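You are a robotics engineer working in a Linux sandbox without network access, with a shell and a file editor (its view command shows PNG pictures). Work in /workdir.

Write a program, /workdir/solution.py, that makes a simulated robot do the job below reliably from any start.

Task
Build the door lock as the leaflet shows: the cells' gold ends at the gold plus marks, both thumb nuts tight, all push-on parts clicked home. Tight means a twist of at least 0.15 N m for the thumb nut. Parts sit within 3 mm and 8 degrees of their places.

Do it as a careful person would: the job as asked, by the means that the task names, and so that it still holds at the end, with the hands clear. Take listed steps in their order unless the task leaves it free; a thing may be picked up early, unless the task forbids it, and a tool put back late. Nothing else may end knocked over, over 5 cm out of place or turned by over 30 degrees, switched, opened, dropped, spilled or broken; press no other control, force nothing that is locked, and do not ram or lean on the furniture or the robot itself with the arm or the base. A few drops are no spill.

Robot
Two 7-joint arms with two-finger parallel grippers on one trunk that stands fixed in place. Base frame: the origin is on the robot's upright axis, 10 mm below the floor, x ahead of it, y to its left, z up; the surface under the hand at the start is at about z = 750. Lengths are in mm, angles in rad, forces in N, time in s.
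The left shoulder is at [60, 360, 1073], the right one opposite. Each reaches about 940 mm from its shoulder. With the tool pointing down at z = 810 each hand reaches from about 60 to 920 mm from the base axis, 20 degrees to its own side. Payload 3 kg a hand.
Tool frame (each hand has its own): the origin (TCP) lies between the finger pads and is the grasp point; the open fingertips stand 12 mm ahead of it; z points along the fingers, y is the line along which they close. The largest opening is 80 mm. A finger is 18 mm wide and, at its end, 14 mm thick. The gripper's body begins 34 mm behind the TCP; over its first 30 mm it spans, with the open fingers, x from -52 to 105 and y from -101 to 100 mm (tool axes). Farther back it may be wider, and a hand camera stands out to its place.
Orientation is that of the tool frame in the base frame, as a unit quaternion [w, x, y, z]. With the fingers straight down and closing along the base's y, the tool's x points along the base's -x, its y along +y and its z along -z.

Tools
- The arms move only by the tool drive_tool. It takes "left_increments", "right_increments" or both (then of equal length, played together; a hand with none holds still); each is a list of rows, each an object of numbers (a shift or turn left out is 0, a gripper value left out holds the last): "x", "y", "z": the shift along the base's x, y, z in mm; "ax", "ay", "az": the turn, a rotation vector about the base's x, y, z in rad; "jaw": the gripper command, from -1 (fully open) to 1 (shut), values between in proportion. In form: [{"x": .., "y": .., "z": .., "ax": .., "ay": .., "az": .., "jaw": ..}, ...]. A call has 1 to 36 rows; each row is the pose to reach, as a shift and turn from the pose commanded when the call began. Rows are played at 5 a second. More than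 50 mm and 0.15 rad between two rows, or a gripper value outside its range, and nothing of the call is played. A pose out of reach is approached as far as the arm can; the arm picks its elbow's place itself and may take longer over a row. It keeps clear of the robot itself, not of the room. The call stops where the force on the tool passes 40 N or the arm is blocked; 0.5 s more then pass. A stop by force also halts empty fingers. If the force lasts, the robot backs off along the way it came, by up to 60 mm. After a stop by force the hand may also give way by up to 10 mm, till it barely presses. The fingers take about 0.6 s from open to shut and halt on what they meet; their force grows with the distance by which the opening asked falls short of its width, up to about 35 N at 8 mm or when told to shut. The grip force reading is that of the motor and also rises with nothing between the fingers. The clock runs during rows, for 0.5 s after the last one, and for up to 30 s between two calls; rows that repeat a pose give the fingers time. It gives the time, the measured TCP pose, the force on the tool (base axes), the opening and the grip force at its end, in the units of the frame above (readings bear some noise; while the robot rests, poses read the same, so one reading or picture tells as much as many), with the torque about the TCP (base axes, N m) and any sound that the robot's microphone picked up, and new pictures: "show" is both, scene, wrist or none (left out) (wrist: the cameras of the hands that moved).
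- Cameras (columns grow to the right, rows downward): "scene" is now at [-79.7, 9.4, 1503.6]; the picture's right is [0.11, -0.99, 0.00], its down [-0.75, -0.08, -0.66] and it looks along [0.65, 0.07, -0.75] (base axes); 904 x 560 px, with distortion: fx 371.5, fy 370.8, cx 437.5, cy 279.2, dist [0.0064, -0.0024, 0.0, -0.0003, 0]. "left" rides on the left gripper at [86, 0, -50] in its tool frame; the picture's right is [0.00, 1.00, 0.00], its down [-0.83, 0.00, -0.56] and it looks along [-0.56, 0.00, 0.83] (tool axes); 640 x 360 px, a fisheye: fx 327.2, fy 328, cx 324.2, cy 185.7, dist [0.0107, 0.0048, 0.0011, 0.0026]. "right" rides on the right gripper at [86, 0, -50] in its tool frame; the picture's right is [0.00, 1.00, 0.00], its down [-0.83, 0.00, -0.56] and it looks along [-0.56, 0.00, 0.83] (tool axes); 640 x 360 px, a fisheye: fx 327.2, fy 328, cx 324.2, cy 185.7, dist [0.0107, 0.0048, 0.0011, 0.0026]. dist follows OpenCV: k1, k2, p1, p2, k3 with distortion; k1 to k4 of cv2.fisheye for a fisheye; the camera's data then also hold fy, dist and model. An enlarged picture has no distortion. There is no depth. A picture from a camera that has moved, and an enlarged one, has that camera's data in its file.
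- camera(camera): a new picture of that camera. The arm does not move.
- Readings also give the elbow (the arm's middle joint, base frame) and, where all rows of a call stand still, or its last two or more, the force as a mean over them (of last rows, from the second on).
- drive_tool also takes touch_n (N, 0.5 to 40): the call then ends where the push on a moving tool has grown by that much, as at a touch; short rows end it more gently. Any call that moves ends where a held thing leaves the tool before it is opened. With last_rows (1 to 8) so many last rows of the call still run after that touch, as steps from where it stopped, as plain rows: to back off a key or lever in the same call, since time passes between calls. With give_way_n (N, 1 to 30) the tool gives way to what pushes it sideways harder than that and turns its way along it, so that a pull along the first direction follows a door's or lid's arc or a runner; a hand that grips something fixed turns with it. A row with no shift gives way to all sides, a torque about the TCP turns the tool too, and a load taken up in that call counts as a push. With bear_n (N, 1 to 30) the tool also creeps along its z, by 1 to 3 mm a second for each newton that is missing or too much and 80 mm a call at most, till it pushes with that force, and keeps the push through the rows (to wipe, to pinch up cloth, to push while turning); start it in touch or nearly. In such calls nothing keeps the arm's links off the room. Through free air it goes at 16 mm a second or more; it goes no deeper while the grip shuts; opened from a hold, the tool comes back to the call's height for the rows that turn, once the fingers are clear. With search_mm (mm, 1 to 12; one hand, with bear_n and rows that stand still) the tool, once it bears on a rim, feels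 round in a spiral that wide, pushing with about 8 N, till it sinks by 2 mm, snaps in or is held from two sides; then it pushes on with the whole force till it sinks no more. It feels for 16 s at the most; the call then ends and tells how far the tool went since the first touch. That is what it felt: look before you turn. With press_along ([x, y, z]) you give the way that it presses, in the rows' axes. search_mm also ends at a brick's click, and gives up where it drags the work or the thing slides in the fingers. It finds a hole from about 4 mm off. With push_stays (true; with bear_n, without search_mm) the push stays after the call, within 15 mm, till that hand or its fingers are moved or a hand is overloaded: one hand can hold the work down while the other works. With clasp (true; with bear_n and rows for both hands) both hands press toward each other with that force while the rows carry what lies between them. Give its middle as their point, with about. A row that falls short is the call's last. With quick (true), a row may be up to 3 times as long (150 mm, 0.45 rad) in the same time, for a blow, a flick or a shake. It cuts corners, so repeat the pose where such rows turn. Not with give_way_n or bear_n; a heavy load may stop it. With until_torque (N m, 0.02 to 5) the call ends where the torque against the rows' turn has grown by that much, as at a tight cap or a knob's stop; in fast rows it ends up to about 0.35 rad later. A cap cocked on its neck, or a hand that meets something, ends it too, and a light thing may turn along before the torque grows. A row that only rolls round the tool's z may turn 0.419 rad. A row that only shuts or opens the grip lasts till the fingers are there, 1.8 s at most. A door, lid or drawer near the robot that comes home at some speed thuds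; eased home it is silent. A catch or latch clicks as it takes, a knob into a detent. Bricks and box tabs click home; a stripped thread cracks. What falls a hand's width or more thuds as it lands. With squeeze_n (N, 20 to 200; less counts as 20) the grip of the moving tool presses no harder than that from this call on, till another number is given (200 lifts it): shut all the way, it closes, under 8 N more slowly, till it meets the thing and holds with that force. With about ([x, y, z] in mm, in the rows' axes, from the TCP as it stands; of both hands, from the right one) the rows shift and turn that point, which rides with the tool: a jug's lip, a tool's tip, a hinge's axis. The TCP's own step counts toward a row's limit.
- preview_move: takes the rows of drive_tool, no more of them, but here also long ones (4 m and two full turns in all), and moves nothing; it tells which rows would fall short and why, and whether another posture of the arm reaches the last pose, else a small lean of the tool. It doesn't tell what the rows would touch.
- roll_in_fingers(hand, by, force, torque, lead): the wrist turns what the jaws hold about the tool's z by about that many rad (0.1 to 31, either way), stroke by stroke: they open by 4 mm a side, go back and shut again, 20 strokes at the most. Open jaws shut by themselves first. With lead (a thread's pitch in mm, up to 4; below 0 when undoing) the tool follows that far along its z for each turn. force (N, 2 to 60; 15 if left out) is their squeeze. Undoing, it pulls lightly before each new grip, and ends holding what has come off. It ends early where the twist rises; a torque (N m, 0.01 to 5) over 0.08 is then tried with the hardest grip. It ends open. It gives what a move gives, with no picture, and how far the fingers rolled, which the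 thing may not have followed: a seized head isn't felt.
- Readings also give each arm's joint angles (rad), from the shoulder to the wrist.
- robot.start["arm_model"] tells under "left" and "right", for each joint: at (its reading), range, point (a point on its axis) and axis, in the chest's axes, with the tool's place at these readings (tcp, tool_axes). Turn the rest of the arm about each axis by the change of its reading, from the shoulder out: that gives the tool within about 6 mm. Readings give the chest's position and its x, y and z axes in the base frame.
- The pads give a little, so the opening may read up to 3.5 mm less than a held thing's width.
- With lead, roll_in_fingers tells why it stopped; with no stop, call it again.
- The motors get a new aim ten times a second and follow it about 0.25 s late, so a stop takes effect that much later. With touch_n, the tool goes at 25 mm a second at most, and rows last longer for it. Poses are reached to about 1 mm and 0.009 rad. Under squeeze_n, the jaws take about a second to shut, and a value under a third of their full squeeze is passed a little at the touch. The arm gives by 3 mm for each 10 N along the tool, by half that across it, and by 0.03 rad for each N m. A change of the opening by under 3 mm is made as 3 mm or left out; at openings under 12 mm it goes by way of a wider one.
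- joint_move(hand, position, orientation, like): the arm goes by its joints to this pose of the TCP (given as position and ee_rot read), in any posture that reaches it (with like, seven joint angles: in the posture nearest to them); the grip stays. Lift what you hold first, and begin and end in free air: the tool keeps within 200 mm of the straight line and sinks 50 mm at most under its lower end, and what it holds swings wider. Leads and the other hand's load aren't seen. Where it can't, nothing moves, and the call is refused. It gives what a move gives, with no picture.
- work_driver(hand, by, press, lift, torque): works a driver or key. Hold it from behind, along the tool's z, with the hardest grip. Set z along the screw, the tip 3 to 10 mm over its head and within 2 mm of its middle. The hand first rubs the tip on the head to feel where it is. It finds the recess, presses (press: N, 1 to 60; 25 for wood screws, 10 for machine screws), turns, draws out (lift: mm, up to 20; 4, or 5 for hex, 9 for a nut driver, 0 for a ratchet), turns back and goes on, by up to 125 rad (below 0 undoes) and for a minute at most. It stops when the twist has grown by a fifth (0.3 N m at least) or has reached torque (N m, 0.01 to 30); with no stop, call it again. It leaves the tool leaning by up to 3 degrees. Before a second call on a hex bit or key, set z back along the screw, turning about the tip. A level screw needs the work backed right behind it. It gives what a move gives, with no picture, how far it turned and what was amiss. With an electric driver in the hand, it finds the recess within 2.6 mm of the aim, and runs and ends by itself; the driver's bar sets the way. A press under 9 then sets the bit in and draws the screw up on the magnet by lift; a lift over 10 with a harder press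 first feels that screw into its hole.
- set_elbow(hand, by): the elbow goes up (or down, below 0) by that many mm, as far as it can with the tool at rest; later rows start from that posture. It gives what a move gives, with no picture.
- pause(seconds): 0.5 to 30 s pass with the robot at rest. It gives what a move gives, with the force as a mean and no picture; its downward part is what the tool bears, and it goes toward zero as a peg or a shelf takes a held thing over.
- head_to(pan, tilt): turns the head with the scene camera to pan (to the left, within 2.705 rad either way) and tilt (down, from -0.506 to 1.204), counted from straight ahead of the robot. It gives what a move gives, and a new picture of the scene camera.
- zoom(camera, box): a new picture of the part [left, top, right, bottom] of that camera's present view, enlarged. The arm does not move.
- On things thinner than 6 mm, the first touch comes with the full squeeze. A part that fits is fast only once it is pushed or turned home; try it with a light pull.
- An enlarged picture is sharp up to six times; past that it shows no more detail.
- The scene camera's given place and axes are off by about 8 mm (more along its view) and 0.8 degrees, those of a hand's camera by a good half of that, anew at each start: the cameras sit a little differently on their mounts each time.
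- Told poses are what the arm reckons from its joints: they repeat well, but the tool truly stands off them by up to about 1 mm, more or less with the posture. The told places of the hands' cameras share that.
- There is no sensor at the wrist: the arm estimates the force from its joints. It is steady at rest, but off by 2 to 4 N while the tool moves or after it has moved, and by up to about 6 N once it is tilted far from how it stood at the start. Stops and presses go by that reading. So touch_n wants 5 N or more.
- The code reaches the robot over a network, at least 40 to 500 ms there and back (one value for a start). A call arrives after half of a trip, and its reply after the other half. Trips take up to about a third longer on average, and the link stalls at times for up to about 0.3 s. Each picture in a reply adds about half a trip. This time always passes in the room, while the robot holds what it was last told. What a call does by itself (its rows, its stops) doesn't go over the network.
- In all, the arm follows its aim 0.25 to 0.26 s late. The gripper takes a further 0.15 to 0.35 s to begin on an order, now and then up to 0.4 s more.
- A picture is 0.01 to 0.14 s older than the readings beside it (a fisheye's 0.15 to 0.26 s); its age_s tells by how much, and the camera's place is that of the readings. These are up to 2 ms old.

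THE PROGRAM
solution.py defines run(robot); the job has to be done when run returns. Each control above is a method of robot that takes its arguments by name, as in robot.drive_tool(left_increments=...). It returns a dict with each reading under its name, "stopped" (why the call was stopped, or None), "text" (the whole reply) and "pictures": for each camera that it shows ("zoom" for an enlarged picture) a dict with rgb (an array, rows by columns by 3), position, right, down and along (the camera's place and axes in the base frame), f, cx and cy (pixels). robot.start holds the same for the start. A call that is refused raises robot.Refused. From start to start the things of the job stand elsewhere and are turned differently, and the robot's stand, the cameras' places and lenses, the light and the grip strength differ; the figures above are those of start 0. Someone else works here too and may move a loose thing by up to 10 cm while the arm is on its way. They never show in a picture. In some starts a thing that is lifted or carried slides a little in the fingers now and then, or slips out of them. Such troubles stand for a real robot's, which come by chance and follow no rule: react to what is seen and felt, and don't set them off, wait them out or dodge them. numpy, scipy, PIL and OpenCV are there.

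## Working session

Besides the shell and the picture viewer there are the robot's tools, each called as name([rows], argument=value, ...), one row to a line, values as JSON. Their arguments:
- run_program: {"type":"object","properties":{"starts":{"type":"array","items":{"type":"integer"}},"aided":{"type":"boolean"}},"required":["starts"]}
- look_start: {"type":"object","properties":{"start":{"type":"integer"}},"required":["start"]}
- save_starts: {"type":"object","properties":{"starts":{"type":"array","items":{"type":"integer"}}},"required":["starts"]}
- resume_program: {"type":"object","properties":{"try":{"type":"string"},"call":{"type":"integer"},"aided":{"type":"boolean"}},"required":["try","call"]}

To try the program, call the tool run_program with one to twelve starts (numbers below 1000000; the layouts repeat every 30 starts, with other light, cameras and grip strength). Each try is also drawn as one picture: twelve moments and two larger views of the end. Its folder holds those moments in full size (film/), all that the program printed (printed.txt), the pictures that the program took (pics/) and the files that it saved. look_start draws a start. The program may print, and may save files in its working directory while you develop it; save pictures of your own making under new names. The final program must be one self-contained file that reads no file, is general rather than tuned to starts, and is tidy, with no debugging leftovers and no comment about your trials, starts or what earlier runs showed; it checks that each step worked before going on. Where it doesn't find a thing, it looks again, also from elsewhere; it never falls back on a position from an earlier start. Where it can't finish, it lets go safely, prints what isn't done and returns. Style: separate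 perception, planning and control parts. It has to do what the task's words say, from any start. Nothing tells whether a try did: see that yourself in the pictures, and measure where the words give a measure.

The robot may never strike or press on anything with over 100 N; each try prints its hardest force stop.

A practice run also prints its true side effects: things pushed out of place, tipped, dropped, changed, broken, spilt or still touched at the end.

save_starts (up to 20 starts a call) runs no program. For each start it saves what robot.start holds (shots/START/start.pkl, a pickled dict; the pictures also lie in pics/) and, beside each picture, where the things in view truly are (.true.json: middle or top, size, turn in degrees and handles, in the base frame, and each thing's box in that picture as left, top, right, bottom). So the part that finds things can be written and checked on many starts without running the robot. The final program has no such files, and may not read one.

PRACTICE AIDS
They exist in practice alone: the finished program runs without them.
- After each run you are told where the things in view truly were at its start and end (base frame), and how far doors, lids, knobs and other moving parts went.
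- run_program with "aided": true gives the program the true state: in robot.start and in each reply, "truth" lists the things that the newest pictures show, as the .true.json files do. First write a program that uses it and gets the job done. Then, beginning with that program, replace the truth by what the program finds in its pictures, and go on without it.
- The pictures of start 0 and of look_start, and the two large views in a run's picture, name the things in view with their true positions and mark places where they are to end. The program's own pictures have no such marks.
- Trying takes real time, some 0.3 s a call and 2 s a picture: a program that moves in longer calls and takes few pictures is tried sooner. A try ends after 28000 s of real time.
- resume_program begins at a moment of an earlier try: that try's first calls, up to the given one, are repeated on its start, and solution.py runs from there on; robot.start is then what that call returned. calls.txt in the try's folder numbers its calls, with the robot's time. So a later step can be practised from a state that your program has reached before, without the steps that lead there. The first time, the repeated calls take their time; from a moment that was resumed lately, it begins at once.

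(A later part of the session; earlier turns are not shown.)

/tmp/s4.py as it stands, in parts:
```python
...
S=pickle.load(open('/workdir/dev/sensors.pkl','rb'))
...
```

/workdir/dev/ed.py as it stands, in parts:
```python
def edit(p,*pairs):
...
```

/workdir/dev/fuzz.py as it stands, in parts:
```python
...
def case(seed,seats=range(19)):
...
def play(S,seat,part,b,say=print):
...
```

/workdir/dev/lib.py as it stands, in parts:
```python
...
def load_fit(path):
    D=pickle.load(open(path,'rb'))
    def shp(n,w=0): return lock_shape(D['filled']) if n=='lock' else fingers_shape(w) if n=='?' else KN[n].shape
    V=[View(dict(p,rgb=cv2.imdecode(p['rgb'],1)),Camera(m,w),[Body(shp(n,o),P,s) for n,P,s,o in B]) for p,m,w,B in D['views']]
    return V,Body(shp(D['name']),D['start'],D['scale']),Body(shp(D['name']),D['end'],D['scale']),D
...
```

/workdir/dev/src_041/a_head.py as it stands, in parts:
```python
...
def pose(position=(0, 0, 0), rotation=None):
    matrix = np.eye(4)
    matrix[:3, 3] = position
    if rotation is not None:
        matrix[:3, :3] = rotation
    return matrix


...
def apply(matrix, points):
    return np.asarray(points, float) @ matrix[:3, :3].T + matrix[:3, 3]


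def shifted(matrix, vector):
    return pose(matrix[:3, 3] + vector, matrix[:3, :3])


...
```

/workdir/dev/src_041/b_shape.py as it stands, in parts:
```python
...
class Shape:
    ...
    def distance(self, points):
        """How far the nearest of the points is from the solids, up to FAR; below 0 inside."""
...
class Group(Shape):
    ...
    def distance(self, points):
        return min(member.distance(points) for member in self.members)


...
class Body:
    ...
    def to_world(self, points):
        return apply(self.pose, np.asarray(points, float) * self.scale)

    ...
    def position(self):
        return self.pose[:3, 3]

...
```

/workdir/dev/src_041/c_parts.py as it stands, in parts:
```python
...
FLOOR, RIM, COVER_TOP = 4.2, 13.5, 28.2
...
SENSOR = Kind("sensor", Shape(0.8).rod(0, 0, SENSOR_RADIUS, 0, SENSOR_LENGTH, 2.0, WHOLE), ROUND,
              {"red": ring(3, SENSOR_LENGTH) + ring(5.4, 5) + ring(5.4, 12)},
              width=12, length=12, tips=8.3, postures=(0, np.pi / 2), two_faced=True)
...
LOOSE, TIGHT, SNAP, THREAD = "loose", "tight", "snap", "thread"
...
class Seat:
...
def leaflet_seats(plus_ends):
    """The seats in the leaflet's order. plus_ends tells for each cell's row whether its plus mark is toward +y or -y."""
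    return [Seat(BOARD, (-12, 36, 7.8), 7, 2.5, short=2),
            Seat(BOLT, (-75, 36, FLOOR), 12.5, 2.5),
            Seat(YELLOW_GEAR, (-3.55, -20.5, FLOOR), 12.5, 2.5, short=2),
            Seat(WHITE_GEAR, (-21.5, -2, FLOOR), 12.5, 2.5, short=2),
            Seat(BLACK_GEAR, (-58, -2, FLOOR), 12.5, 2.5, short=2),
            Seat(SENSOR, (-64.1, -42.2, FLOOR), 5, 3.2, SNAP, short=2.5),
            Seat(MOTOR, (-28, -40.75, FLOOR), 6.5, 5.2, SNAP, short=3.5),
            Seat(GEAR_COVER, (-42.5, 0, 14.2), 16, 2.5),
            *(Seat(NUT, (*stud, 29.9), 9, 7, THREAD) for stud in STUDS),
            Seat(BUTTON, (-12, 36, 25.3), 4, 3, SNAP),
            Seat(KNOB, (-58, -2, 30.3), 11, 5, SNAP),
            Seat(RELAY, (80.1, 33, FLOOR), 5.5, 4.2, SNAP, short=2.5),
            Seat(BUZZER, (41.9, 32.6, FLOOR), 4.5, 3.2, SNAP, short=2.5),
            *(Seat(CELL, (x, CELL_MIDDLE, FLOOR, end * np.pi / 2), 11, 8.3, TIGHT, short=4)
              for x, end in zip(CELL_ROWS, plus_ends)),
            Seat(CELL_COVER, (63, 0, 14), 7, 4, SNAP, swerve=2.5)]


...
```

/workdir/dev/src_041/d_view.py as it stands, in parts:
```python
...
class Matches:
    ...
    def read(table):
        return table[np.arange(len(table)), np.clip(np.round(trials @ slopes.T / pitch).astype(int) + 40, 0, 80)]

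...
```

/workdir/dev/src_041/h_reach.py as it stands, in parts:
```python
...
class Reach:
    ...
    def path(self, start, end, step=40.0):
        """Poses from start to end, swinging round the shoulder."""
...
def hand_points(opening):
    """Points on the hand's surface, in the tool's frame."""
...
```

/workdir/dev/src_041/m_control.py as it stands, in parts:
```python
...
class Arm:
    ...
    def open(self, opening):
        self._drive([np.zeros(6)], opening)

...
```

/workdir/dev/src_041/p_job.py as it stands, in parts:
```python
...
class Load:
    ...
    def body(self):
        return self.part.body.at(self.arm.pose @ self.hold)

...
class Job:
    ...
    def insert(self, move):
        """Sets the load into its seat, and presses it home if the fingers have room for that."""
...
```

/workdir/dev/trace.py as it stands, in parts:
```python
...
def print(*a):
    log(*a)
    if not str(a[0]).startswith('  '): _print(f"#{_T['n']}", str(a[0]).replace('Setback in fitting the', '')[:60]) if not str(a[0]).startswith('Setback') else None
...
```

```bash
cd /workdir && cat > /tmp/s.py <<'E'
import sys; sys.path.insert(0,'/workdir/dev')
from lib import *
import re
ims=[]
for run in sorted(glob.glob('runs/0[34][0169]_start*')):
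    if run[5:8] not in ('036','039','040','041'): continue
    L=open(run+'/trace.txt').read().splitlines()
    for i,l in enumerate(L):
        if 'sunk sensor' in l:
            j=max(k for k in range(i) if ' over ' in L[k]); n=int(L[j][1:].split()[0])-1
            V,a,b,D=load_fit(f'{run}/fits/{n:04d}_follow_lock.pkl'); T=V[0].blockers[0].pose; S=V[0].blockers[1]
            seat=b.to_world((-64.1,-42.2,FLOOR)); H=shifted(T,seat-S.position)
            y=b.pose[:3,:3].T@T[:3,1]; ang=np.degrees(np.arctan2(y[1],y[0]))%180
            c=[round(float(b.distance(apply(shifted(H,Z*z),hand_points(w)))),1) for z,w in((2.4,12),(5,12),(5,18))]
            print(run[5:],'sc %.2f'%b.scale,'ang %.0f'%ang,'tips %.1f'%((H[2,3]-12-b.position[2])/b.scale),c,[re.findall(r'([-\d.]+) *\]',x)[0] if ']' in x else '!!' for x in L[j+1:i]])
E
python /tmp/s.py | sort -k5 -n
```

```text
036_start137 sc 0.96 ang 45 tips 12.9 [1.6, 3.6, 3.6] ['1.7']
039_start153 sc 1.02 ang 45 tips 13.1 [2.1, 4.7, 4.7] ['1.']
039_start154 sc 1.03 ang 45 tips 12.8 [1.6, 4.2, 4.2] ['2.1']
039_start155 sc 1.04 ang 45 tips 12.9 [2.0, 4.4, 4.4] ['1.3']
039_start169 sc 0.98 ang 45 tips 12.4 [1.2, 2.8, 2.8] ['2.7']
040_start47 sc 0.96 ang 45 tips 12.6 [1.7, 4.3, 4.3] ['2.']
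040_start50 sc 1.05 ang 45 tips 14.2 [3.3, 5.6, 5.6] ['1.1']
040_start58 sc 1.03 ang 45 tips 12.6 [1.4, 3.9, 3.9] ['3.3', '2.1', '2.1']
041_start183 sc 1.02 ang 45 tips 13.2 [1.8, 4.4, 4.4] ['1.2']
041_start184 sc 1.03 ang 45 tips 12.5 [1.5, 4.1, 4.1] ['1.3']
041_start185 sc 1.04 ang 45 tips 13.1 [1.9, 4.3, 4.3] ['1.2']
039_start170 sc 1.05 ang 46 tips 13.0 [1.7, 4.3, 4.2] ['1.3']
041_start181 sc 0.96 ang 46 tips 12.7 [1.5, 2.5, 2.5] ['1.4']
040_start42 sc 0.98 ang 59 tips 11.6 [0.5, 3.1, 3.1] ['3.4', '3.4', '3.4', '!!', '3.3', '3.3']
040_start42 sc 0.98 ang 60 tips 11.7 [0.5, 3.1, 3.1] ['3.2', '!!', '3.4', '3.4', '!!', '3.7', '3.7']
039_start156 sc 1.05 ang 75 tips 12.4 [0.8, 3.4, 3.4] ['2.8']
039_start173 sc 1.03 ang 75 tips 13.1 [2.0, 4.6, 4.6] ['1.1']
041_start186 sc 1.05 ang 75 tips 12.6 [1.6, 4.2, 4.2] ['1.6']
036_start156 sc 1.05 ang 76 tips 11.8 [0.7, 3.3, 3.3] ['2.8']
036_start134 sc 0.97 ang 90 tips 12.6 [1.5, 4.1, 4.1] ['1.6']
036_start136 sc 1.00 ang 90 tips 13.1 [1.9, 4.5, 4.5] ['1.9']
036_start151 sc 0.96 ang 90 tips 12.1 [1.0, 3.6, 3.6] ['2.4']
039_start150 sc 0.94 ang 90 tips 12.6 [1.2, 3.8, 3.8] ['2.2']
039_start172 sc 0.95 ang 90 tips 13.3 [2.5, 5.1, 4.7] ['2.8']
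040_start42 sc 0.98 ang 90 tips 12.4 [1.5, 4.1, 4.1] ['1.9']
040_start56 sc 0.92 ang 90 tips 14.5 [3.3, 5.9, 5.3] ['3.4', '!!', '-0.5', '-0.5']
040_start59 sc 0.95 ang 90 tips 13.9 [2.9, 5.5, 5.4] ['0.5']
041_start182 sc 1.02 ang 90 tips 12.5 [1.6, 4.2, 4.2] ['1.3']
041_start190 sc 0.98 ang 90 tips 13.2 [2.1, 4.7, 4.7] ['3.9', '!!', '1.3', '1.2']
036_start138 sc 0.94 ang 105 tips 12.4 [1.5, 4.1, 4.1] ['4.3', '!!', '1.7', '1.7']
036_start152 sc 1.02 ang 105 tips 13.4 [2.3, 4.9, 4.9] ['0.6']
036_start160 sc 0.98 ang 105 tips 13.2 [1.8, 4.4, 4.4] ['3.2', '!!', '2.2', '2.3']
039_start174 sc 1.01 ang 105 tips 13.7 [2.6, 5.2, 5.2] ['1.']
040_start48 sc 0.94 ang 105 tips 13.5 [2.4, 5.0, 4.6] ['1.3']
041_start187 sc 1.05 ang 106 tips 12.4 [1.4, 4.0, 4.0] ['4.5', '!!', '2.5', '2.3']
041_start188 sc 1.08 ang 106 tips 13.3 [2.1, 4.7, 4.7] ['4.9', '!!', '1.6', '1.4']
036_start157 sc 1.05 ang 120 tips 12.8 [1.6, 4.2, 4.2] ['1.6']
040_start43 sc 0.94 ang 120 tips 12.7 [1.5, 4.1, 4.1] ['1.6']
036_start161 sc 1.07 ang 134 tips 12.7 [1.6, 4.2, 4.2] ['4.7', '!!', '1.6', '1.6']
036_start135 sc 0.99 ang 135 tips 12.6 [1.4, 4.0, 4.0] ['1.9']
036_start158 sc 1.07 ang 135 tips 12.4 [1.2, 3.8, 3.8] ['4.8', '!!', '1.5', '1.5']
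039_start159 sc 1.00 ang 135 tips 13.5 [2.2, 4.4, 4.4] ['3.7', '1.6', '1.6']
039_start171 sc 0.96 ang 135 tips 13.0 [1.6, 3.8, 3.8] ['1.8']
040_start45 sc 0.99 ang 135 tips 12.8 [1.8, 4.4, 4.4] ['1.6']
040_start55 sc 1.06 ang 135 tips 13.2 [2.1, 4.7, 4.7] ['2.1']
041_start189 sc 1.00 ang 135 tips 11.9 [0.9, 3.5, 3.5] ['2.2']
041_start191 sc 1.07 ang 135 tips 13.4 [2.2, 4.8, 4.8] ['1.1']
```

```bash
cd /workdir && cat > /tmp/s2.py <<'E'
import glob,re,collections,numpy as np
R=collections.defaultdict(list)
for run in sorted(glob.glob('runs/0[34][0169]_start*')):
    if run[5:8] not in ('036','039','040','041'): continue
    L=open(run+'/trace.txt').read().splitlines()
    for i,l in enumerate(L):
        m=re.search(r'sunk (.*) (True|False) \[.*?([-\d.]+) *\]',l)
        if m and m[2]=='True':
            z2=np.nan
            for x in L[i+1:i+8]:
                if '==' in x: break
                if ' lower ' in x: z2=float(re.findall(r'([-\d.]+) *\]',x)[0]); break
            R[m[1]].append((float(m[3]),z2))
for k,v in R.items():
    v=np.array(v); print(k,len(v),'sunk',np.percentile(v[:,0],[0,10,50,90,100]).round(1),'push',np.nanpercentile(v[:,1],[0,10,50,90,100]).round(1) if np.isfinite(v[:,1]).any() else '')
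E
python /tmp/s2.py
```

```text
circuit board 47 sunk [-0.6 -0.2  0.1  1.1  1.9] push 
deadbolt 46 sunk [-0.7  0.   0.4  1.   1.4] push 
yellow gear 45 sunk [-1.  -0.5 -0.1  0.7  1.6] push 
white gear 46 sunk [-0.7 -0.4  0.   0.4  1. ] push 
black gear 46 sunk [-0.7 -0.3  0.2  0.5  0.8] push 
sensor 45 sunk [-0.5  1.   1.6  2.4  2.8] push [0.4 1.1 1.4 2.  2.4]
motor 45 sunk [1.3 1.8 3.2 3.9 5.3] push [0.5 0.6 1.1 1.7 2. ]
gear cover 44 sunk [-0.8 -0.1  0.3  0.9  2.1] push 
thumb nut 88 sunk [2.8 3.5 4.4 5.3 5.9] push 
button 43 sunk [0.5 0.8 1.4 1.9 2.4] push 
knob 43 sunk [0.7 0.9 1.3 1.8 2.5] push 
relay 44 sunk [0.2 1.  1.4 2.  2.6] push [0.3 1.1 1.8 2.1 2.4]
buzzer 42 sunk [-0.2  0.1  0.8  2.2  3. ] push [-0.2  0.4  1.1  1.5  1.6]
cell 169 sunk [2.3 4.1 5.4 6.5 8.5] push [-0.2  3.7  5.7  6.9  8.3]
battery cover 41 sunk [0.2 0.9 1.4 1.8 2.3] push 
```

```bash
cd /workdir && cat > /tmp/s3.py <<'E'
import glob,re,collections,numpy as np
for run in sorted(glob.glob('runs/0[34][0169]_start*')):
    if run[5:8] not in ('036','039','041'): continue
    L=[l for l in open(run+'/trace.txt').read().splitlines()]
    S=[l for l in L if 'see_load' in l]; out=[]
    for k in range(0,len(S),3):
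        T=[(re.search(r'see_load (.*?) \[',l)[1],[float(x) for x in re.findall(r'[-\d.]+',l.split('[',1)[1])]) for l in S[k:k+3]]
        n,b=T[int(np.argmax([t[1][-1]-.04*i for i,t in enumerate(T)]))]
        if abs(b[2])>1.2 or abs(b[0])>1.5 or abs(b[4])>60: out.append(f'{n} x{b[0]} z{b[2]} r{b[4]:.0f}')
    print(run[5:],'drops',[l.split('DROP ')[1].split(' [')[0] for l in L if 'DROP' in l],out,[l.split(': ',1)[1][:50] for l in L if 'Setback' in l and 'left the tool' not in l][:4])
E
python /tmp/s3.py | cut -c1-330
```

```text
036_start134 drops [] [] []
036_start135 drops [] ['relay x1.5 z-0.5 r-61'] []
036_start136 drops [] ['cell x-3.0 z1.8 r-16', 'cell x2.7 z-2.1 r12', 'cell x-2.1 z1.4 r-16'] []
036_start137 drops ['buzzer'] ['cell x-2.3 z1.5 r-14'] []
036_start138 drops ['white gear'] ['battery cover x0.1 z3.0 r-3'] []
036_start151 drops ['gear cover', 'cell'] ['cell x-2.5 z1.6 r-15', 'cell x2.3 z-1.5 r16'] ['the right camera does not make out the case and th']
036_start152 drops ['deadbolt', 'sensor', 'knob'] [] ['the right arm was stopped: stopped in row 8 (right']
036_start156 drops [] [] []
036_start157 drops [] ['relay x-0.6 z0.0 r78', 'cell x0.2 z-7.2 r1', 'cell x9.3 z3.3 r-1', 'cell x-2.4 z-0.7 r-23', 'cell x-1.8 z-0.8 r-2'] ['the left camera does not make out the case and the', 'the left camera does not make out the case and the', 'the left camera does not make out the case and the', 'the left camera does not m
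036_start158 drops [] [] ['the left arm was stopped: stopped in row 8 (left h']
036_start160 drops [] ['cell x-2.7 z2.1 r-21', 'cell x-2.7 z1.6 r-16'] ['the white gear is not where it was']
036_start161 drops ['circuit board'] ['white gear x0.3 z2.0 r2', 'motor x0.3 z1.9 r4', 'relay x-0.3 z1.8 r61'] []
039_start150 drops [] ['cell x-2.9 z2.2 r-14', 'cell x3.1 z-2.3 r18', 'cell x-1.9 z1.3 r-27'] []
039_start153 drops [] [] []
039_start154 drops [] [] ['the circuit board is not where it was', 'no relay is in sight']
039_start155 drops [] ['circuit board x-0.5 z-0.2 r67'] ['the button is not where it was', 'no button is in sight', 'no button is in sight', 'no button is in sight']
039_start156 drops [] ['thumb nut x2.0 z-1.2 r0', 'cell x-1.6 z-0.2 r-10'] ['the white gear is not where it was']
039_start159 drops ['gear cover'] [] []
039_start169 drops [] ['cell x-2.8 z1.8 r-14'] ['the circuit board is not where it was']
039_start170 drops ['gear cover', 'relay', 'cell', 'cell'] ['circuit board x0.1 z3.0 r-7', 'deadbolt x-0.2 z1.9 r-31', 'cell x-1.8 z1.4 r-7', 'battery cover x0.1 z5.1 r0'] ['the cell did not go home', 'the cell did not go home']
039_start171 drops ['battery cover'] ['lock x1.0 z3.4 r-6', 'knob x0.4 z1.9 r6', 'battery cover x-0.1 z6.9 r-3'] ['the white gear is not where it was']
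039_start172 drops [] ['button x0.1 z2.2 r-10', 'cell x-6.1 z-2.3 r-35', 'cell x-1.6 z-0.2 r-10'] ['the deadbolt is not where it was', 'the button slid in the fingers']
039_start173 drops ['sensor', 'relay', 'relay'] [] ['no way was found to bring the relay to its seat', 'no way was found to bring the relay to its seat', 'no way was found to bring the relay to its seat', 'no way was found to bring the relay to its seat']
039_start174 drops ['black gear', 'sensor'] ['circuit board x-0.4 z2.9 r29', 'cell x2.4 z-1.2 r30'] []
041_start180 drops ['yellow gear', 'sensor', 'sensor'] [] ['the white gear is not where it was', 'no way was found to bring the sensor to its seat', 'no way was found to bring the sensor to its seat', 'no way was found to bring the sensor to its seat']
041_start181 drops [] ['cell x-0.2 z-1.7 r-3'] ['the circuit board is not where it was']
041_start182 drops [] ['sensor x-3.9 z3.0 r0'] ['the right arm fell short of its aim', 'the fingers did not close on the thumb nut as they']
041_start183 drops [] [] []
041_start184 drops [] [] []
041_start185 drops [] [] []
041_start186 drops [] ['black gear x-0.4 z-1.4 r-9'] []
041_start187 drops [] [] []
041_start188 drops ['circuit board', 'circuit board'] ['circuit board x-0.1 z0.9 r-65', 'circuit board x-0.4 z2.9 r-5'] ['the circuit board is not where it was', 'the circuit board is not where it was', 'the circuit board is not where it was', 'the circuit board is not where it was']
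041_start189 drops ['button'] ['thumb nut x-0.0 z2.8 r-5', 'relay x-0.1 z-0.6 r62', 'cell x0.1 z2.4 r0'] ['the fingers did not close on the deadbolt as they ']
041_start190 drops ['thumb nut'] ['thumb nut x0.1 z2.4 r-13', 'cell x-2.8 z2.2 r-1', 'cell x3.0 z-1.5 r6', 'cell x-2.9 z2.2 r3', 'cell x-2.9 z1.9 r-17'] []
041_start191 drops [] [] []
```

```bash
cd /workdir && awk '/== 1 /{exit} 1' runs/041_start188/trace.txt | grep -vE "see_load|follow_lock|settle" | cut -c1-190 | head -100
```

```text
#11 8s   survey 0 of 0 lock 1.48 []
#29 52s   ready 19 732.5 1.076 [True, False, True, False] []
#29 52s == 0 circuit board real 166
#29 52s   move case left [688. 147. 732.] -> [400.  80. 732.] lean 0.0 cost 4.2 weak 1.9 w 11 tilt 0.0 0.0
#34 81s      spot case [-1.5  0.2 -0.7] 3 sup 0.74 col 1.0
#37 86s      take lock [-0.   0.   0.5] [1 3 0] sup 0.68
#39 88s      took True width 0.2 26.5
#43 104s        lower 38.9 True [  0.1   0.3 -35.5] [ -1.2  -2.9 -13. ]
#46 108s   move circuit board left [590. 485. 732.] -> seat lean 0.0 cost 5.7 weak 3.2 w 16 tilt 0.0 0.0
#48 112s      spot circuit board [-12.9   9.8   0.1] 34 sup 0.32 col 0.0
#48 112s Setback in fitting the circuit board: the circuit board is not where it was
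#58 118s   survey 19 of 19 lock 1.46 []
#58 118s == 0 circuit board real 245
#64 141s   hunt circuit board [544. 449.] 42s at [543. 450.   7.] tilt 0.01 sup 0.67 col 0.96
#64 141s   move circuit board left [543. 450. 733.] -> seat lean 0.0 cost 5.7 weak 3.2 w 16 tilt 0.0 0.0
#66 174s      spot circuit board [ 0.2  0.  -1. ] 0 sup 0.79 col 1.0
#69 179s      take circuit board [ 0.  -0.1 -0.2] [0 0 0] sup 0.68
#71 180s      took True width 0.1 27.5
#72 180s    ! drive_tool stopped in row 17 (left hand): the held thing left the tool; the commanded pose is now the measured one
#72 180s    DROP circuit board [493.6, 236.5, 805.3]
#72 184s Setback in fitting the circuit board: the left arm was stopped: stopped in row 17 (left hand): the held thing left the tool; the commanded pose is now the measured one
#84 195s   survey 18 of 19 lock 1.45 [('sensor', 1.19)]
#84 195s == 0 circuit board real 373
#91 220s   hunt circuit board [501. 256.] 45s at [459. 249.   9.] tilt 2.22 sup 0.73 col 0.88
#91 220s   move circuit board left [453. 249. 745.] -> [545. 380. 744.] lean 0.44 cost 28.9 weak 24.1 w 54 tilt 2.22 0.84
#94 258s      spot circuit board [-0.   0.1 -1.2] 3 sup 0.73 col 0.06
#94 258s Setback in fitting the circuit board: the circuit board is not where it was
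#105 267s   survey 18 of 19 lock 1.46 [('sensor', 1.25)]
#105 267s == 0 circuit board real 491
#112 291s   hunt circuit board [459. 249.] 48s at [458. 249.   9.] tilt 2.22 sup 0.71 col 0.98
#112 291s   move circuit board left [453. 249. 746.] -> [545. 380. 744.] lean 0.44 cost 28.8 weak 24.0 w 54 tilt 2.22 0.84
#115 329s      spot circuit board [-0.1 -0.3 -0.3] 1 sup 0.74 col 0.06
#115 329s Setback in fitting the circuit board: the circuit board is not where it was
#126 338s   survey 18 of 19 lock 1.46 [('sensor', 1.24)]
#126 338s == 0 circuit board real 610
#133 362s   hunt circuit board [458. 249.] 48s at [458. 249.   9.] tilt 2.22 sup 0.71 col 0.98
#133 362s   move circuit board left [453. 249. 746.] -> [545. 380. 744.] lean 0.44 cost 28.8 weak 24.1 w 54 tilt 2.22 0.84
#136 400s      spot circuit board [-0.6 -0.9 -0.9] 3 sup 0.73 col 0.0
#136 400s Setback in fitting the circuit board: the circuit board is not where it was
#147 410s   survey 18 of 19 lock 1.44 [('sensor', 1.24)]
#147 410s == 0 circuit board real 732
#154 435s   hunt circuit board [458. 249.] 52s at [458. 248.   9.] tilt 2.22 sup 0.72 col 0.98
#154 435s   move circuit board left [453. 249. 746.] -> [545. 380. 744.] lean 0.44 cost 28.9 weak 24.1 w 54 tilt 2.22 0.84
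#157 473s      spot circuit board [-0.3 -0.2 -0.3] 2 sup 0.7 col 0.11
#157 473s Setback in fitting the circuit board: the circuit board is not where it was
#169 485s   survey 18 of 19 lock 1.45 [('sensor', 1.26)]
#169 485s == 0 circuit board real 861
#176 510s   hunt circuit board [458. 248.] 46s at [458. 249.   9.] tilt 2.22 sup 0.72 col 0.98
#176 510s   move circuit board left [453. 249. 746.] -> [545. 380. 744.] lean 0.44 cost 28.9 weak 24.2 w 54 tilt 2.22 0.84
#179 548s      spot circuit board [ 0.2 -0.4 -0.7] 3 sup 0.69 col 0.28
#179 548s Setback in fitting the circuit board: the circuit board is not where it was
#190 557s   survey 18 of 19 lock 1.44 [('sensor', 1.26)]
#190 557s == 0 circuit board real 983
#197 583s   hunt circuit board [458. 249.] 51s at [458. 249.   9.] tilt 2.22 sup 0.72 col 0.98
#197 583s   move circuit board left [453. 249. 746.] -> [545. 380. 744.] lean 0.44 cost 28.9 weak 24.1 w 54 tilt 2.22 0.84
#200 621s      spot circuit board [ 0.1  0.2 -1. ] 2 sup 0.69 col 0.06
#200 621s Setback in fitting the circuit board: the circuit board is not where it was
#211 631s   survey 18 of 19 lock 1.45 [('sensor', 1.22)]
#211 631s == 0 circuit board real 1104
#218 656s   hunt circuit board [458. 249.] 47s at [458. 248.   9.] tilt 2.22 sup 0.71 col 0.98
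#218 656s   move circuit board left [453. 249. 746.] -> [545. 380. 744.] lean 0.44 cost 28.8 weak 24.1 w 54 tilt 2.22 0.84
#221 694s      spot circuit board [-0.  -2.2 -0.2] -2 sup 0.66 col 0.22
#221 694s Setback in fitting the circuit board: the circuit board is not where it was
#232 704s   survey 18 of 19 lock 1.45 [('sensor', 1.28)]
#232 704s == 0 circuit board real 1222
#239 729s   hunt circuit board [458. 248.] 48s at [458. 248.   9.] tilt 2.22 sup 0.72 col 0.98
#239 729s   move circuit board left [453. 248. 746.] -> [545. 380. 744.] lean 0.44 cost 28.9 weak 24.2 w 54 tilt 2.22 0.84
#242 767s      spot circuit board [-0.1  0.3 -0.5] 2 sup 0.74 col 0.17
#245 771s      take circuit board [ 0.1 -1.2  0. ] [ 0  9 -6] sup 0.63
#248 774s      took True width -0.6 26.4
#252 788s        lower 23.0 False [  0.4  -0.2 -21.5] [-1.1 -0.5  5.9]
#262 806s   hunt circuit board [540. 380.] 56s at [540. 380.   6.] tilt 0.02 sup 0.63 col 0.95
#262 806s   move circuit board left [540. 380. 732.] -> seat lean 0.0 cost 6.0 weak 3.2 w 16 tilt 0.0 0.0
#264 840s      spot circuit board [ 0.1  0.3 -1.2] -3 sup 0.85 col 1.0
#267 844s      take circuit board [ 0.   0.2 -0.3] [ 0  0 -1] sup 0.8
#269 845s      took True width 0.2 27.5
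#270 845s    ! drive_tool stopped in row 15 (left hand): the held thing left the tool; the commanded pose is now the measured one
#270 845s    DROP circuit board [478.9, 199.3, 810.3]
#270 849s Setback in fitting the circuit board: the left arm was stopped: stopped in row 15 (left hand): the held thing left the tool; the commanded pose is now the measured one
#281 856s   survey 18 of 19 lock 1.45 [('sensor', 1.26)]
#281 856s == 0 circuit board real 1505
#288 882s   hunt circuit board [485. 221.] 44s at [480. 252.   6.] tilt 3.14 sup 0.76 col 0.99
#288 882s   move circuit board left [480. 252. 745.] -> [547. 360. 759.] lean 0.44 cost 55.9 weak 48.7 w 30 tilt 3.14 1.77
#290 916s      spot circuit board [-0.9  0.8  0.7] 7 sup 0.96 col 0.0
#293 920s      take circuit board [ 0.4 -0.1 -0.4] [0 2 1] sup 0.91
#295 922s      took True width -0.5 27.3
#298 932s        lower 23.0 False [  0.2   0.2 -21.9] [-0.1 -0.1  2.5]
#308 950s   hunt circuit board [539. 360.] 45s at [519. 360.   6.] tilt 3.14 sup 0.76 col 1.00
#308 950s   move circuit board left [519. 360. 745.] -> [567. 400. 748.] lean 0.44 cost 42.4 weak 36.5 w 54 tilt 3.14 1.76
#311 987s      spot circuit board [-0.  -0.4 -0.3] -2 sup 0.83 col 0.0
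#314 991s      take circuit board [ 0.3  1.1 -0.6] [ 1 -1  0] sup 0.8
#317 994s      took True width -0.8 26.7
#321 1008s        lower 32.3 True [  0.2   0.5 -29.5] [-0.2  0.4  0.6]
#331 1025s   hunt circuit board [560. 401.] 53s at [546. 400.   6.] tilt 3.13 sup 0.76 col 0.99
#331 1025s   move circuit board left [546. 400. 745.] -> [574. 403. 748.] lean 0.94 cost 42.8 weak 38.3 w 54 tilt 3.13 1.77
#333 1060s      spot circuit board [-0.7 -0.   0.2] 0 sup 0.94 col 0.0
#336 1064s      take circuit board [0.  0.1 0.1] [0 0 0] sup 0.95
#338 1066s      took True width -0.6 27.1
#341 1076s        lower 23.0 False [ -0.1  -0.2 -20.2] [-3.8 -1.8  8.1]
#350 1092s   hunt circuit board [580. 400.] 54s at [583. 398.  10.] tilt 2.13 sup 0.73 col 1.00
```

```bash
cd /workdir && for s in 182 189; do grep -vE "see_load|follow_lock|settle" runs/041_start$s/trace.txt | grep -B4 -A5 -E "Setback.*(fell short|did not close)" | cut -c1-190; echo; done
```

```text
#157 305s      took False width 28.1 0.1
#157 305s   move sensor right [569. 264. 749.] -> [561. 239. 744.] lean 0.94 cost 23.9 weak 16.8 w 12 tilt 1.57 0.19
#162 323s      spot sensor [0.5 0.4 0.8] 0 sup 1.0 col 1.0
#167 329s      take sensor [ 0.6 -0.2  0. ] [-1  0  0] sup 1.0
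#170 333s Setback in fitting the sensor: the right arm fell short of its aim
#182 344s   survey 14 of 14 lock 1.41 []
#182 344s == 5 sensor real 480
#182 344s   move sensor left [554. 254. 749.] -> [561. 239. 744.] lean 0.44 cost 26.5 weak 19.2 w 12 tilt 1.57 0.19
#185 365s      spot sensor [ 0.6 -0.4  0. ] 0 sup 1.0 col 1.0
#185 365s      took False width 28.1 0.0
--
#406 728s == 9 thumb nut real 1009
#406 728s   move thumb nut right [ 564. -260.  743.] -> seat lean 0.0 cost 1.6 weak 0.0 w 22 tilt 0.0 0.0
#409 736s      spot thumb nut [-4.1  9.  -0.7] -3 sup 0.99 col 1.0
#412 740s      take thumb nut [ 0.1  0.2 -0.3] [0 0 0] sup 0.64
#414 743s Setback in fitting the thumb nut: the fingers did not close on the thumb nut as they should
#424 749s   survey 10 of 10 lock 1.45 []
#424 749s == 9 thumb nut real 1044
#424 749s   move thumb nut right [ 564. -160.  743.] -> seat lean 0.0 cost 1.6 weak 0.0 w 22 tilt 0.0 0.0
#426 767s      spot thumb nut [-2.   0.3 -0.5] 2 sup 0.99 col 1.0
#429 771s      take thumb nut [-0.1 -0.3  0.4] [0 0 1] sup 0.98

#47 98s == 1 deadbolt real 208
#47 98s   move deadbolt left [895. 312. 745.] -> [736. 443. 745.] lean 0.44 cost 5.3 weak 0.0 w 11 tilt 0.0 0.0
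#50 105s      spot deadbolt [-0.6 -6.6  0.4] 10 sup 0.97 col 1.0
#53 108s      take deadbolt [-0.1  0.  -0.1] [0 1 0] sup 0.63
#55 111s Setback in fitting the deadbolt: the fingers did not close on the deadbolt as they should
#67 120s   survey 18 of 18 lock 1.43 []
#67 120s == 1 deadbolt real 244
#67 120s   move deadbolt left [963. 375. 745.] -> [905. 414. 745.] lean 0.7 cost 7.4 weak -0.5 w 0 tilt 0.0 0.0
#70 139s      spot deadbolt [-0.2  0.1 -0.1] 1 sup 0.82 col 1.0
#73 145s        lower 14.0 True [ 0.6  0.6 -5.5] [-2.6  1.7  2.3]
```

```bash
cd /workdir && awk '/== 1 /{exit} /^#350 /{f=1} f' runs/041_start188/trace.txt | grep -E "hunt|move|Setback" | cut -c1-190 | head -30; sed -n '/def find_part/,/def landmarks/p' src/p_job.py; cat src/e_survey.py
```

```text
#350 1092s   hunt circuit board [580. 400.] 54s at [583. 398.  10.] tilt 2.13 sup 0.73 col 1.00
#350 1092s   move circuit board left [578. 401. 746.] -> [576. 402. 743.] lean 0.94 cost 29.5 weak 24.0 w 54 tilt 2.13 0.75
#368 1158s   hunt circuit board [579. 400.] 49s at [581. 400.   8.] tilt 0.02 sup 0.67 col 0.84
#368 1158s   move circuit board left [581. 400. 733.] -> seat lean 0.0 cost 5.9 weak 3.2 w 16 tilt 0.0 0.0
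    def find_part(self, arm, part):
        """Makes sure that the part is about where it was seen, and notes where exactly. Returns the view."""
        view = self.look_at(arm, part, 35)
        seen = spot_again(view, part)
        if seen.close_merit < 0.75:
            self.scene.lose(part)
            raise Setback(f"the {part.kind.name} is not where it was")
        part.body = part.kind.alike(seen.body, part.body.pose)
        if part.kind is SENSOR:
            part.body = foot_first(view, part.body)
        return view

    def landmarks(self, point):

# Ranges of hue (degrees), saturation and brightness.
COLOURS = {"red": ((-25, 18), (0.45, 1), (0.25, 2)), "gold": ((14, 65), (0.36, 1), (0.2, 2)),
           "green": ((85, 178), (0.3, 1), (0.15, 2)), "blue": ((180, 250), (0.36, 1), (0.35, 2)),
           "black": ((-30, 330), (0, 0.45), (0, 0.42)), "grey": ((-30, 330), (0, 0.3), (0.25, 2)),
           "white": ((-30, 330), (0, 0.25), (0.5, 2)), "paper": ((-30, 330), (0, 0.25), (0.72, 2))}


def has_colour(rgb, names):
    """Which of the pixels, 0 to 1 with white at 1, have one of the named colours."""
    hsv = cv2.cvtColor(np.float32(rgb).reshape(1, -1, 3), cv2.COLOR_RGB2HSV).reshape(rgb.shape)
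    hsv[..., 0] = (hsv[..., 0] + 30) % 360 - 30
    ranges = [np.transpose(COLOURS[name]) for name in names]
    return np.any([np.all((hsv >= low) & (hsv <= high), axis=-1) for low, high in ranges], axis=0)


def colours_on(view, body, places):
    """The colours of those of the body's places that are in sight, with white at 1."""
    colours = view.colours(view.project(body.to_world(places))) / view.camera.white
    return colours[view.shows(body, places)]


def colour_match(view, kind, body, unseen=0.0):
    """The share of the kind's patches that show their colour where the body is."""
    seen = {name: colours_on(view, body, places) for name, places in kind.patches.items()}
    return np.mean([np.mean(has_colour(colours, [name])) for name, colours in seen.items() if len(colours)] or unseen)


@dataclass(eq=False)
class Part:
    """A thing of a known kind, and how well its edges and colours were borne out when it was seen."""
    kind: Kind
    body: Body
    support: float = 1.0
    colour: float = 1.0

    @property
    def merit(self):
        return self.support + 0.7 * self.colour

    @property
    def close_merit(self):
        """The merit in a close view, where edges tell more and glare spoils colours."""
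        return self.support + 0.2 * self.colour


def sighting(view, kind, guess, spreads):
    body, share = fit_body([view], guess, spreads)
    return Part(kind, body, share, colour_match(view, kind, body))


def spot(view, kind, guesses, radius, spreads):
    """The best sighting of the kind, turned about the upright, within radius of one of the guessed bodies."""
    size, period = guesses[0].radius, kind.repeat if guesses[0].is_upright else HALF_TURN
    view = view.around(guesses[0].middle, 1.1 * size + radius)
    grain = max(0.8, size / 35)
    count = int(period * size / (4 * grain)) + 1
    yaws = period * wrap(np.arange(count) / count, 1)
    ranked = search_level(view, [guess.turned(turn(Z * yaw)) for guess in guesses for yaw in yaws], radius, grain)[:12]
    ranked.sort(key=lambda found: -found[0] - 0.3 * colour_match(view, kind, found[1]))
    return max((sighting(view, kind, body, spreads) for _, body in ranked[:2]), key=lambda part: part.merit)


def spot_again(view, part):
    """A new sighting of the part from close by. Glare and shadows may draw a fit aside, so others are tried next to it."""
    seen = spot(view, part.kind, [part.body], 12, (3, 3, 1, 0.002, 0.002, 0.1))
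    level = shifted(seen.body.pose, Z * (part.body.position - seen.body.position))
    guesses = [part.body] + [seen.body.at(level @ pose(Y * shift)) for shift in (-3, 0, 3)]
    others = [sighting(view, part.kind, guess, (0.6, 0.6, 0.7, 0.002, 0.002, 0.02)) for guess in guesses]
    return max(seen, *others, key=lambda part: part.close_merit)


def stitch(pictures):
    """Joins enlarged pictures of one camera into one picture."""
    focal = pictures[0]["f"]
    spans = [(np.array([(0, 0), p["rgb"].shape[1::-1]]) - (p["cx"], p["cy"])) * focal / p["f"] for p in pictures]
    low, high = np.min(spans, axis=(0, 1)), np.max(spans, axis=(0, 1))
    size = tuple(int(length) for length in high - low)
    rgb = np.zeros((size[1], size[0], 3), np.uint8)
    for picture, span in zip(pictures, spans):
        matrix = np.c_[np.eye(2) * focal / picture["f"], span[0] - low]
        cv2.warpAffine(picture["rgb"], matrix, size, rgb, borderMode=cv2.BORDER_TRANSPARENT)
    return dict(pictures[0], rgb=rgb, cx=-low[0], cy=-low[1])


def regions(mask, least=30):
    """The pixels of each connected region of the mask, the largest first."""
    _, labels, stats, _ = cv2.connectedComponentsWithStats(mask.astype(np.uint8), connectivity=4)
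    found = [np.argwhere(labels[top:top + height, left:left + width] == label)[:, ::-1] + (left, top)
             for label, (left, top, width, height, area) in enumerate(stats) if label and area >= least]
    return sorted(found, key=len, reverse=True)


def hull_mask(pixels, shape):
    hull = cv2.convexHull(np.round(pixels).astype(np.int32))
    return cv2.fillConvexPoly(np.zeros(shape, np.uint8), hull, 1).astype(bool)


LEAFLET_LEAN = 0.46


class Survey:
    """The table as the head's camera shows it: where it is bare, and what lies on it."""
    SHRINK = 2

    def __init__(self, view, level):
        self.view, self.level = view, level
        rgb = cv2.GaussianBlur(view.rgb, (0, 0), 1.2)[::self.SHRINK, ::self.SHRINK].astype(np.float32)
        brightness = rgb.min(axis=2)
        view.camera.white = np.median(rgb[brightness >= np.percentile(brightness, 97)], axis=0)
        self.rgb = rgb / view.camera.white
        contrast = self._contrast(rgb)
        bare = np.linalg.norm(contrast, axis=2) < 1
        self.shadow = (contrast[..., 0] < 0) & (np.linalg.norm(contrast * (0.25, 0.6, 0.6), axis=2) < 1)
        rim = cv2.convexHull(regions(cv2.erode(bare.astype(np.uint8), np.ones((7, 7))))[0])[:, 0]
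        self.table, self.table_rim = hull_mask(rim, bare.shape), self._on_table(rim)
        self.unexplained = self.table & ~bare
        self.leaflet = self._leaflet()

    @staticmethod
    def _contrast(rgb):
        """How each pixel differs in brightness and tint from the table, whose tone changes slowly across the picture."""
        red, green, blue = np.log(rgb + 12).transpose(2, 0, 1)
        tone = np.dstack([(red + green + blue) / 0.66, (blue - red) / 0.1, (2 * green - red - blue) / 0.1])
        height, width = red.shape
        usual = np.median(tone[height // 3:height * 3 // 4, width // 3:width * 2 // 3], axis=(0, 1))
        for limit in (1.5, 1.2, 1.0):
            bare = np.linalg.norm(tone - usual, axis=2) < limit
            sums = cv2.resize(np.dstack([tone * bare[..., None], bare]), None, fx=0.125, fy=0.125, interpolation=cv2.INTER_AREA)
            sums = cv2.resize(cv2.GaussianBlur(sums, (0, 0), 4), (width, height))
            usual = sums[..., :3] / (sums[..., 3:] + 1e-6)
        return tone - usual

    def _on_table(self, pixels, height=0.0):
        return self.view.on_level(np.asarray(pixels) * self.SHRINK, self.level + height)

    def _leaflet(self):
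        """The leaflet with the room behind it, leaning back from its lower edge, as a list of no or one body."""
        papers = regions(self.unexplained & has_colour(self.rgb, ["paper"]), least=1500)
        if not papers:
            return []
        columns = np.unique(papers[0][:, 0])
        rim = np.array([(column, papers[0][papers[0][:, 0] == column, 1].max()) for column in columns])
        half = len(rim) // 2
        slope = np.median((rim[-half:, 1] - rim[:half, 1]) / (rim[-half:, 0] - rim[:half, 0]))
        line = slope * columns + np.median(rim[:, 1] - slope * columns)
        ends = np.c_[columns, line + 3][np.abs(rim[:, 1] - line) < 2][[0, -1]]
        above = papers[0][papers[0][:, 1] < np.interp(papers[0][:, 0], columns, line)]
        self._explain(np.vstack([above, ends]))
        left, right = self._on_table(ends)
        wall = Shape().box(0, 150, -3, norm(left - right) + 3, 0, 340, show="").placed(pose(rotation=turn(Y * LEAFLET_LEAN)))
        return [Body(wall, flat_pose(*right, np.arctan2(right[0] - left[0], left[1] - right[1])))]

    def _explain(self, pixels):
        self.unexplained &= cv2.dilate(hull_mask(pixels, self.table.shape).astype(np.uint8), np.ones((5, 5))) == 0

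    def _outline(self, body):
        return self.view.project(body.to_world(body.shape.outline(body.to_own(self.view.eye))[0])) / self.SHRINK

    def _sightings(self, kind, tilt, scales):
        """The best sighting of the kind, so tilted, in each region that has its colours and is large enough."""
        mask = np.zeros(self.table.shape, np.uint8)
        mask[self.unexplained] = has_colour(self.rgb[self.unexplained], kind.patches)
        model = Body(kind.shape, pose(rotation=turn(Y * tilt)), np.mean(scales)).resting_on(0)
        spreads = (5, 5, 0.1, 0.002, 0.002, 0.1, 1e-4 + np.ptp(scales) / 3)
        for region in regions(cv2.morphologyEx(mask, cv2.MORPH_CLOSE, np.ones((3, 3)))):
            points = self._on_table(region, model.middle[2])
            guess = shifted(model.pose, (points.min(axis=0) + points.max(axis=0)) / 2 - model.middle)
            outline = np.float32(self._outline(model.at(guess)))
            colours = self.rgb[region[:, 1], region[:, 0]]
            if len(region) < 0.3 * cv2.contourArea(cv2.convexHull(outline)):
                continue
            if not all(has_colour(colours, [name]).any() for name in kind.patches):
                continue
            surplus = cv2.minEnclosingCircle(np.float32(region))[1] - cv2.minEnclosingCircle(outline)[1]
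            radius = abs(surplus) * self.SHRINK * self.view.pixel_size(guess[:3, 3]) + 8
            yield spot(self.view, kind, [Body(kind.shape, guess, scale) for scale in scales], radius, spreads)

    def find(self, kinds, scales):
        """A part of each of the kinds that shows, upright or lying; a kind may be listed several times."""
        wanted, found = list(kinds), []
        sightings = [part for kind in dict.fromkeys(kinds) for tilt in kind.postures for part in self._sightings(kind, tilt, scales)]
        for part in sorted(sightings, key=lambda part: -part.merit):
            outline = self._outline(part.body)
            free = np.mean(self.unexplained[hull_mask(outline, self.table.shape)])
            if part.kind in wanted and part.merit > (1.24 if part.kind.shiny else 0.9) and free > 0.5:
                wanted.remove(part.kind)
                found.append(part)
                self._explain(outline)
        return found

    def clutter(self, height=14):
        """A box round each thing that is still unexplained."""
        boxes, mask = [], np.uint8(self.unexplained & ~self.shadow)
        for region in regions(cv2.morphologyEx(mask, cv2.MORPH_OPEN, np.ones((5, 5))), 60):
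            (x, y), (length, width), angle = cv2.minAreaRect(np.float32(self._on_table(region, height / 3)[:, :2]))
            shape = Shape().box(-length / 2, length / 2, -width / 2, width / 2, 0, height, show="")
            boxes.append(Body(shape, flat_pose(x, y, self.level, np.radians(angle))))
        return boxes
```

```bash
cd /workdir && cat dev/ed.py && python - <<'E'
import sys; sys.path.insert(0,'dev')
from ed import edit
edit('src/p_job.py',"if seen.close_merit < 0.75:","if seen.close_merit < (0.75 if part.body.is_upright else 0.6):")
edit('src/c_parts.py',"Seat(SENSOR, (-64.1, -42.2, FLOOR), 5, 3.2, SNAP, short=2.5)","Seat(SENSOR, (-64.1, -42.2, FLOOR), 5, 3.2, SNAP, short=1)")
E
cat > /tmp/f.py <<'E'
import sys; sys.path.insert(0,'/workdir/dev')
from fuzz import *
seats=eval(sys.argv[3])
for seed in range(int(sys.argv[1]),int(sys.argv[2])):
    S,seat,part,b=case(seed,seats)
    if b.bottom<S.level+2: continue
    r,steps=play(S,seat,part,b); print(seed,part.kind.name,r,' | '.join(steps),flush=True)
E
export OMP_NUM_THREADS=1; (timeout 560 python /tmp/f.py 0 40 [5] > /tmp/fa.txt 2>&1 &); timeout 560 python /tmp/f.py 40 80 [5] > /tmp/fb.txt 2>&1; sleep 5; cat /tmp/fa.txt /tmp/fb.txt | cut -c1-150
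```

```text
def edit(p,*pairs):
    p=p if p[0]=='/' else '/workdir/'+p; s=open(p).read()
    for a,b in zip(pairs[::2],pairs[1::2]):
        if isinstance(a,tuple):
            i=s.index(a[0]); j=s.index(a[1],i+1) if a[1] else len(s); s=s[:i]+b+s[j:]
        else:
            assert s.count(a)==1,(s.count(a),a); s=s.replace(a,b)
    open(p,'w').write(s)
0 sensor NONE [-93 -18  10] t1.6 29s
1 sensor ok [20 -4 20] t1.6 set c5 39s | [-13 125   7] t1.6 set c24 1s | [ 97 176  10] t0.0 seat c4 1s
2 sensor DRAG [-87 -14  10] t1.6 drag c3 28s
6 sensor ok [-39 -48  19] t0.0 seat c4 1s
9 sensor NONE [-25 -41  10] t1.6 23s
10 sensor NONE [-54 -33  12] t1.7 50s
14 sensor NONE [-83 -33  10] t1.6 36s
15 sensor DRAG [-15  17  14] t1.3 drag c4 44s
16 sensor DRAG [-75  18  14] t0.9 drag c3 30s
17 sensor DRAG [-85 -18  10] t1.6 drag c2 44s
21 sensor NONE [11 -6 12] t1.4 23s
22 sensor ok [-76 -30  13] t0.0 seat c5 1s
23 sensor DRAG [-93  -8  10] t1.6 drag c3 42s
24 sensor ok [-49 -32  13] t1.8 set c8 17s | [ -45 -134    6] t1.6 set c24 1s | [ -41 -190    9] t0.0 seat c4 1s
27 sensor NONE [-87  17  10] t1.6 39s
29 sensor ok [-42   9  16] t1.6 set c13 34s | [-27 133   5] t1.6 set c22 1s | [-348  137    8] t0.0 seat c4 0s
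30 sensor ok [-93   0  14] t1.0 set c21 4s | [-182   34    8] t0.0 seat c4 1s
31 sensor DRAG [-80 -48  15] t0.8 drag c6 37s
34 sensor ok [10 29 18] t1.8 set c7 29s | [ 63 129   6] t1.6 set c23 1s | [ 82 185   9] t0.0 seat c3 0s
42 sensor ok [-96  16  15] t0.9 set c23 14s | [-200  -28    8] t0.0 seat c4 1s
43 sensor NONE [-38 -21  12] t1.3 10s
44 sensor ok [-35 -38  13] t1.2 set c19 2s | [-228  -40    9] t0.0 seat c4 0s
45 sensor DRAG [-22  17  15] t1.6 drag c3 58s
46 sensor DRAG [-95 -19  10] t1.6 drag c4 13s
47 sensor DRAG [-77  18  13] t1.2 drag c4 27s
49 sensor ok [-40   9  16] t1.6 set c14 39s | [-20 133   6] t1.6 set c23 1s | [ -81 -270    9] t0.0 seat c4 1s
51 sensor ok [-43 -13  19] t0.0 seat c5 1s
53 sensor ok [-39  19  16] t1.6 set c32 2s | [-225   27   10] t0.0 seat c4 1s
56 sensor ok [-48 -46  15] t0.4 set c17 7s | [ -69 -162    8] t0.0 seat c4 0s
57 sensor NONE [-4 14 13] t1.3 20s
64 sensor NONE [-84 -20  10] t1.6 8s
65 sensor NONE [-30 -39  10] t1.6 40s
66 sensor NONE [-5 11 13] t1.1 33s
67 sensor ok [-50 -22  16] t1.6 set c6 23s | [-114 -131    7] t1.6 set c30 1s | [-113  505   10] t0.0 seat c4 0s
68 sensor ok [44 36 13] t3.1 set c42 7s | [130 160   7] t1.6 set c24 1s | [147 152  10] t0.0 seat c4 0s
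69 sensor NONE [ 2 -3 13] t0.0 124s
70 sensor ok [-74   8  16] t1.6 set c8 45s | [-92 125   6] t1.6 set c23 1s | [-201   86    9] t0.0 seat c4 1s
71 sensor NONE [-38  16  13] t1.2 19s
72 sensor ok [-49 -29  10] t1.6 set c11 21s | [-127 -125    5] t1.6 set c25 1s | [ -14 -267    8] t0.0 seat c4 1s
74 sensor NONE [-13 -44  10] t1.6 26s
```

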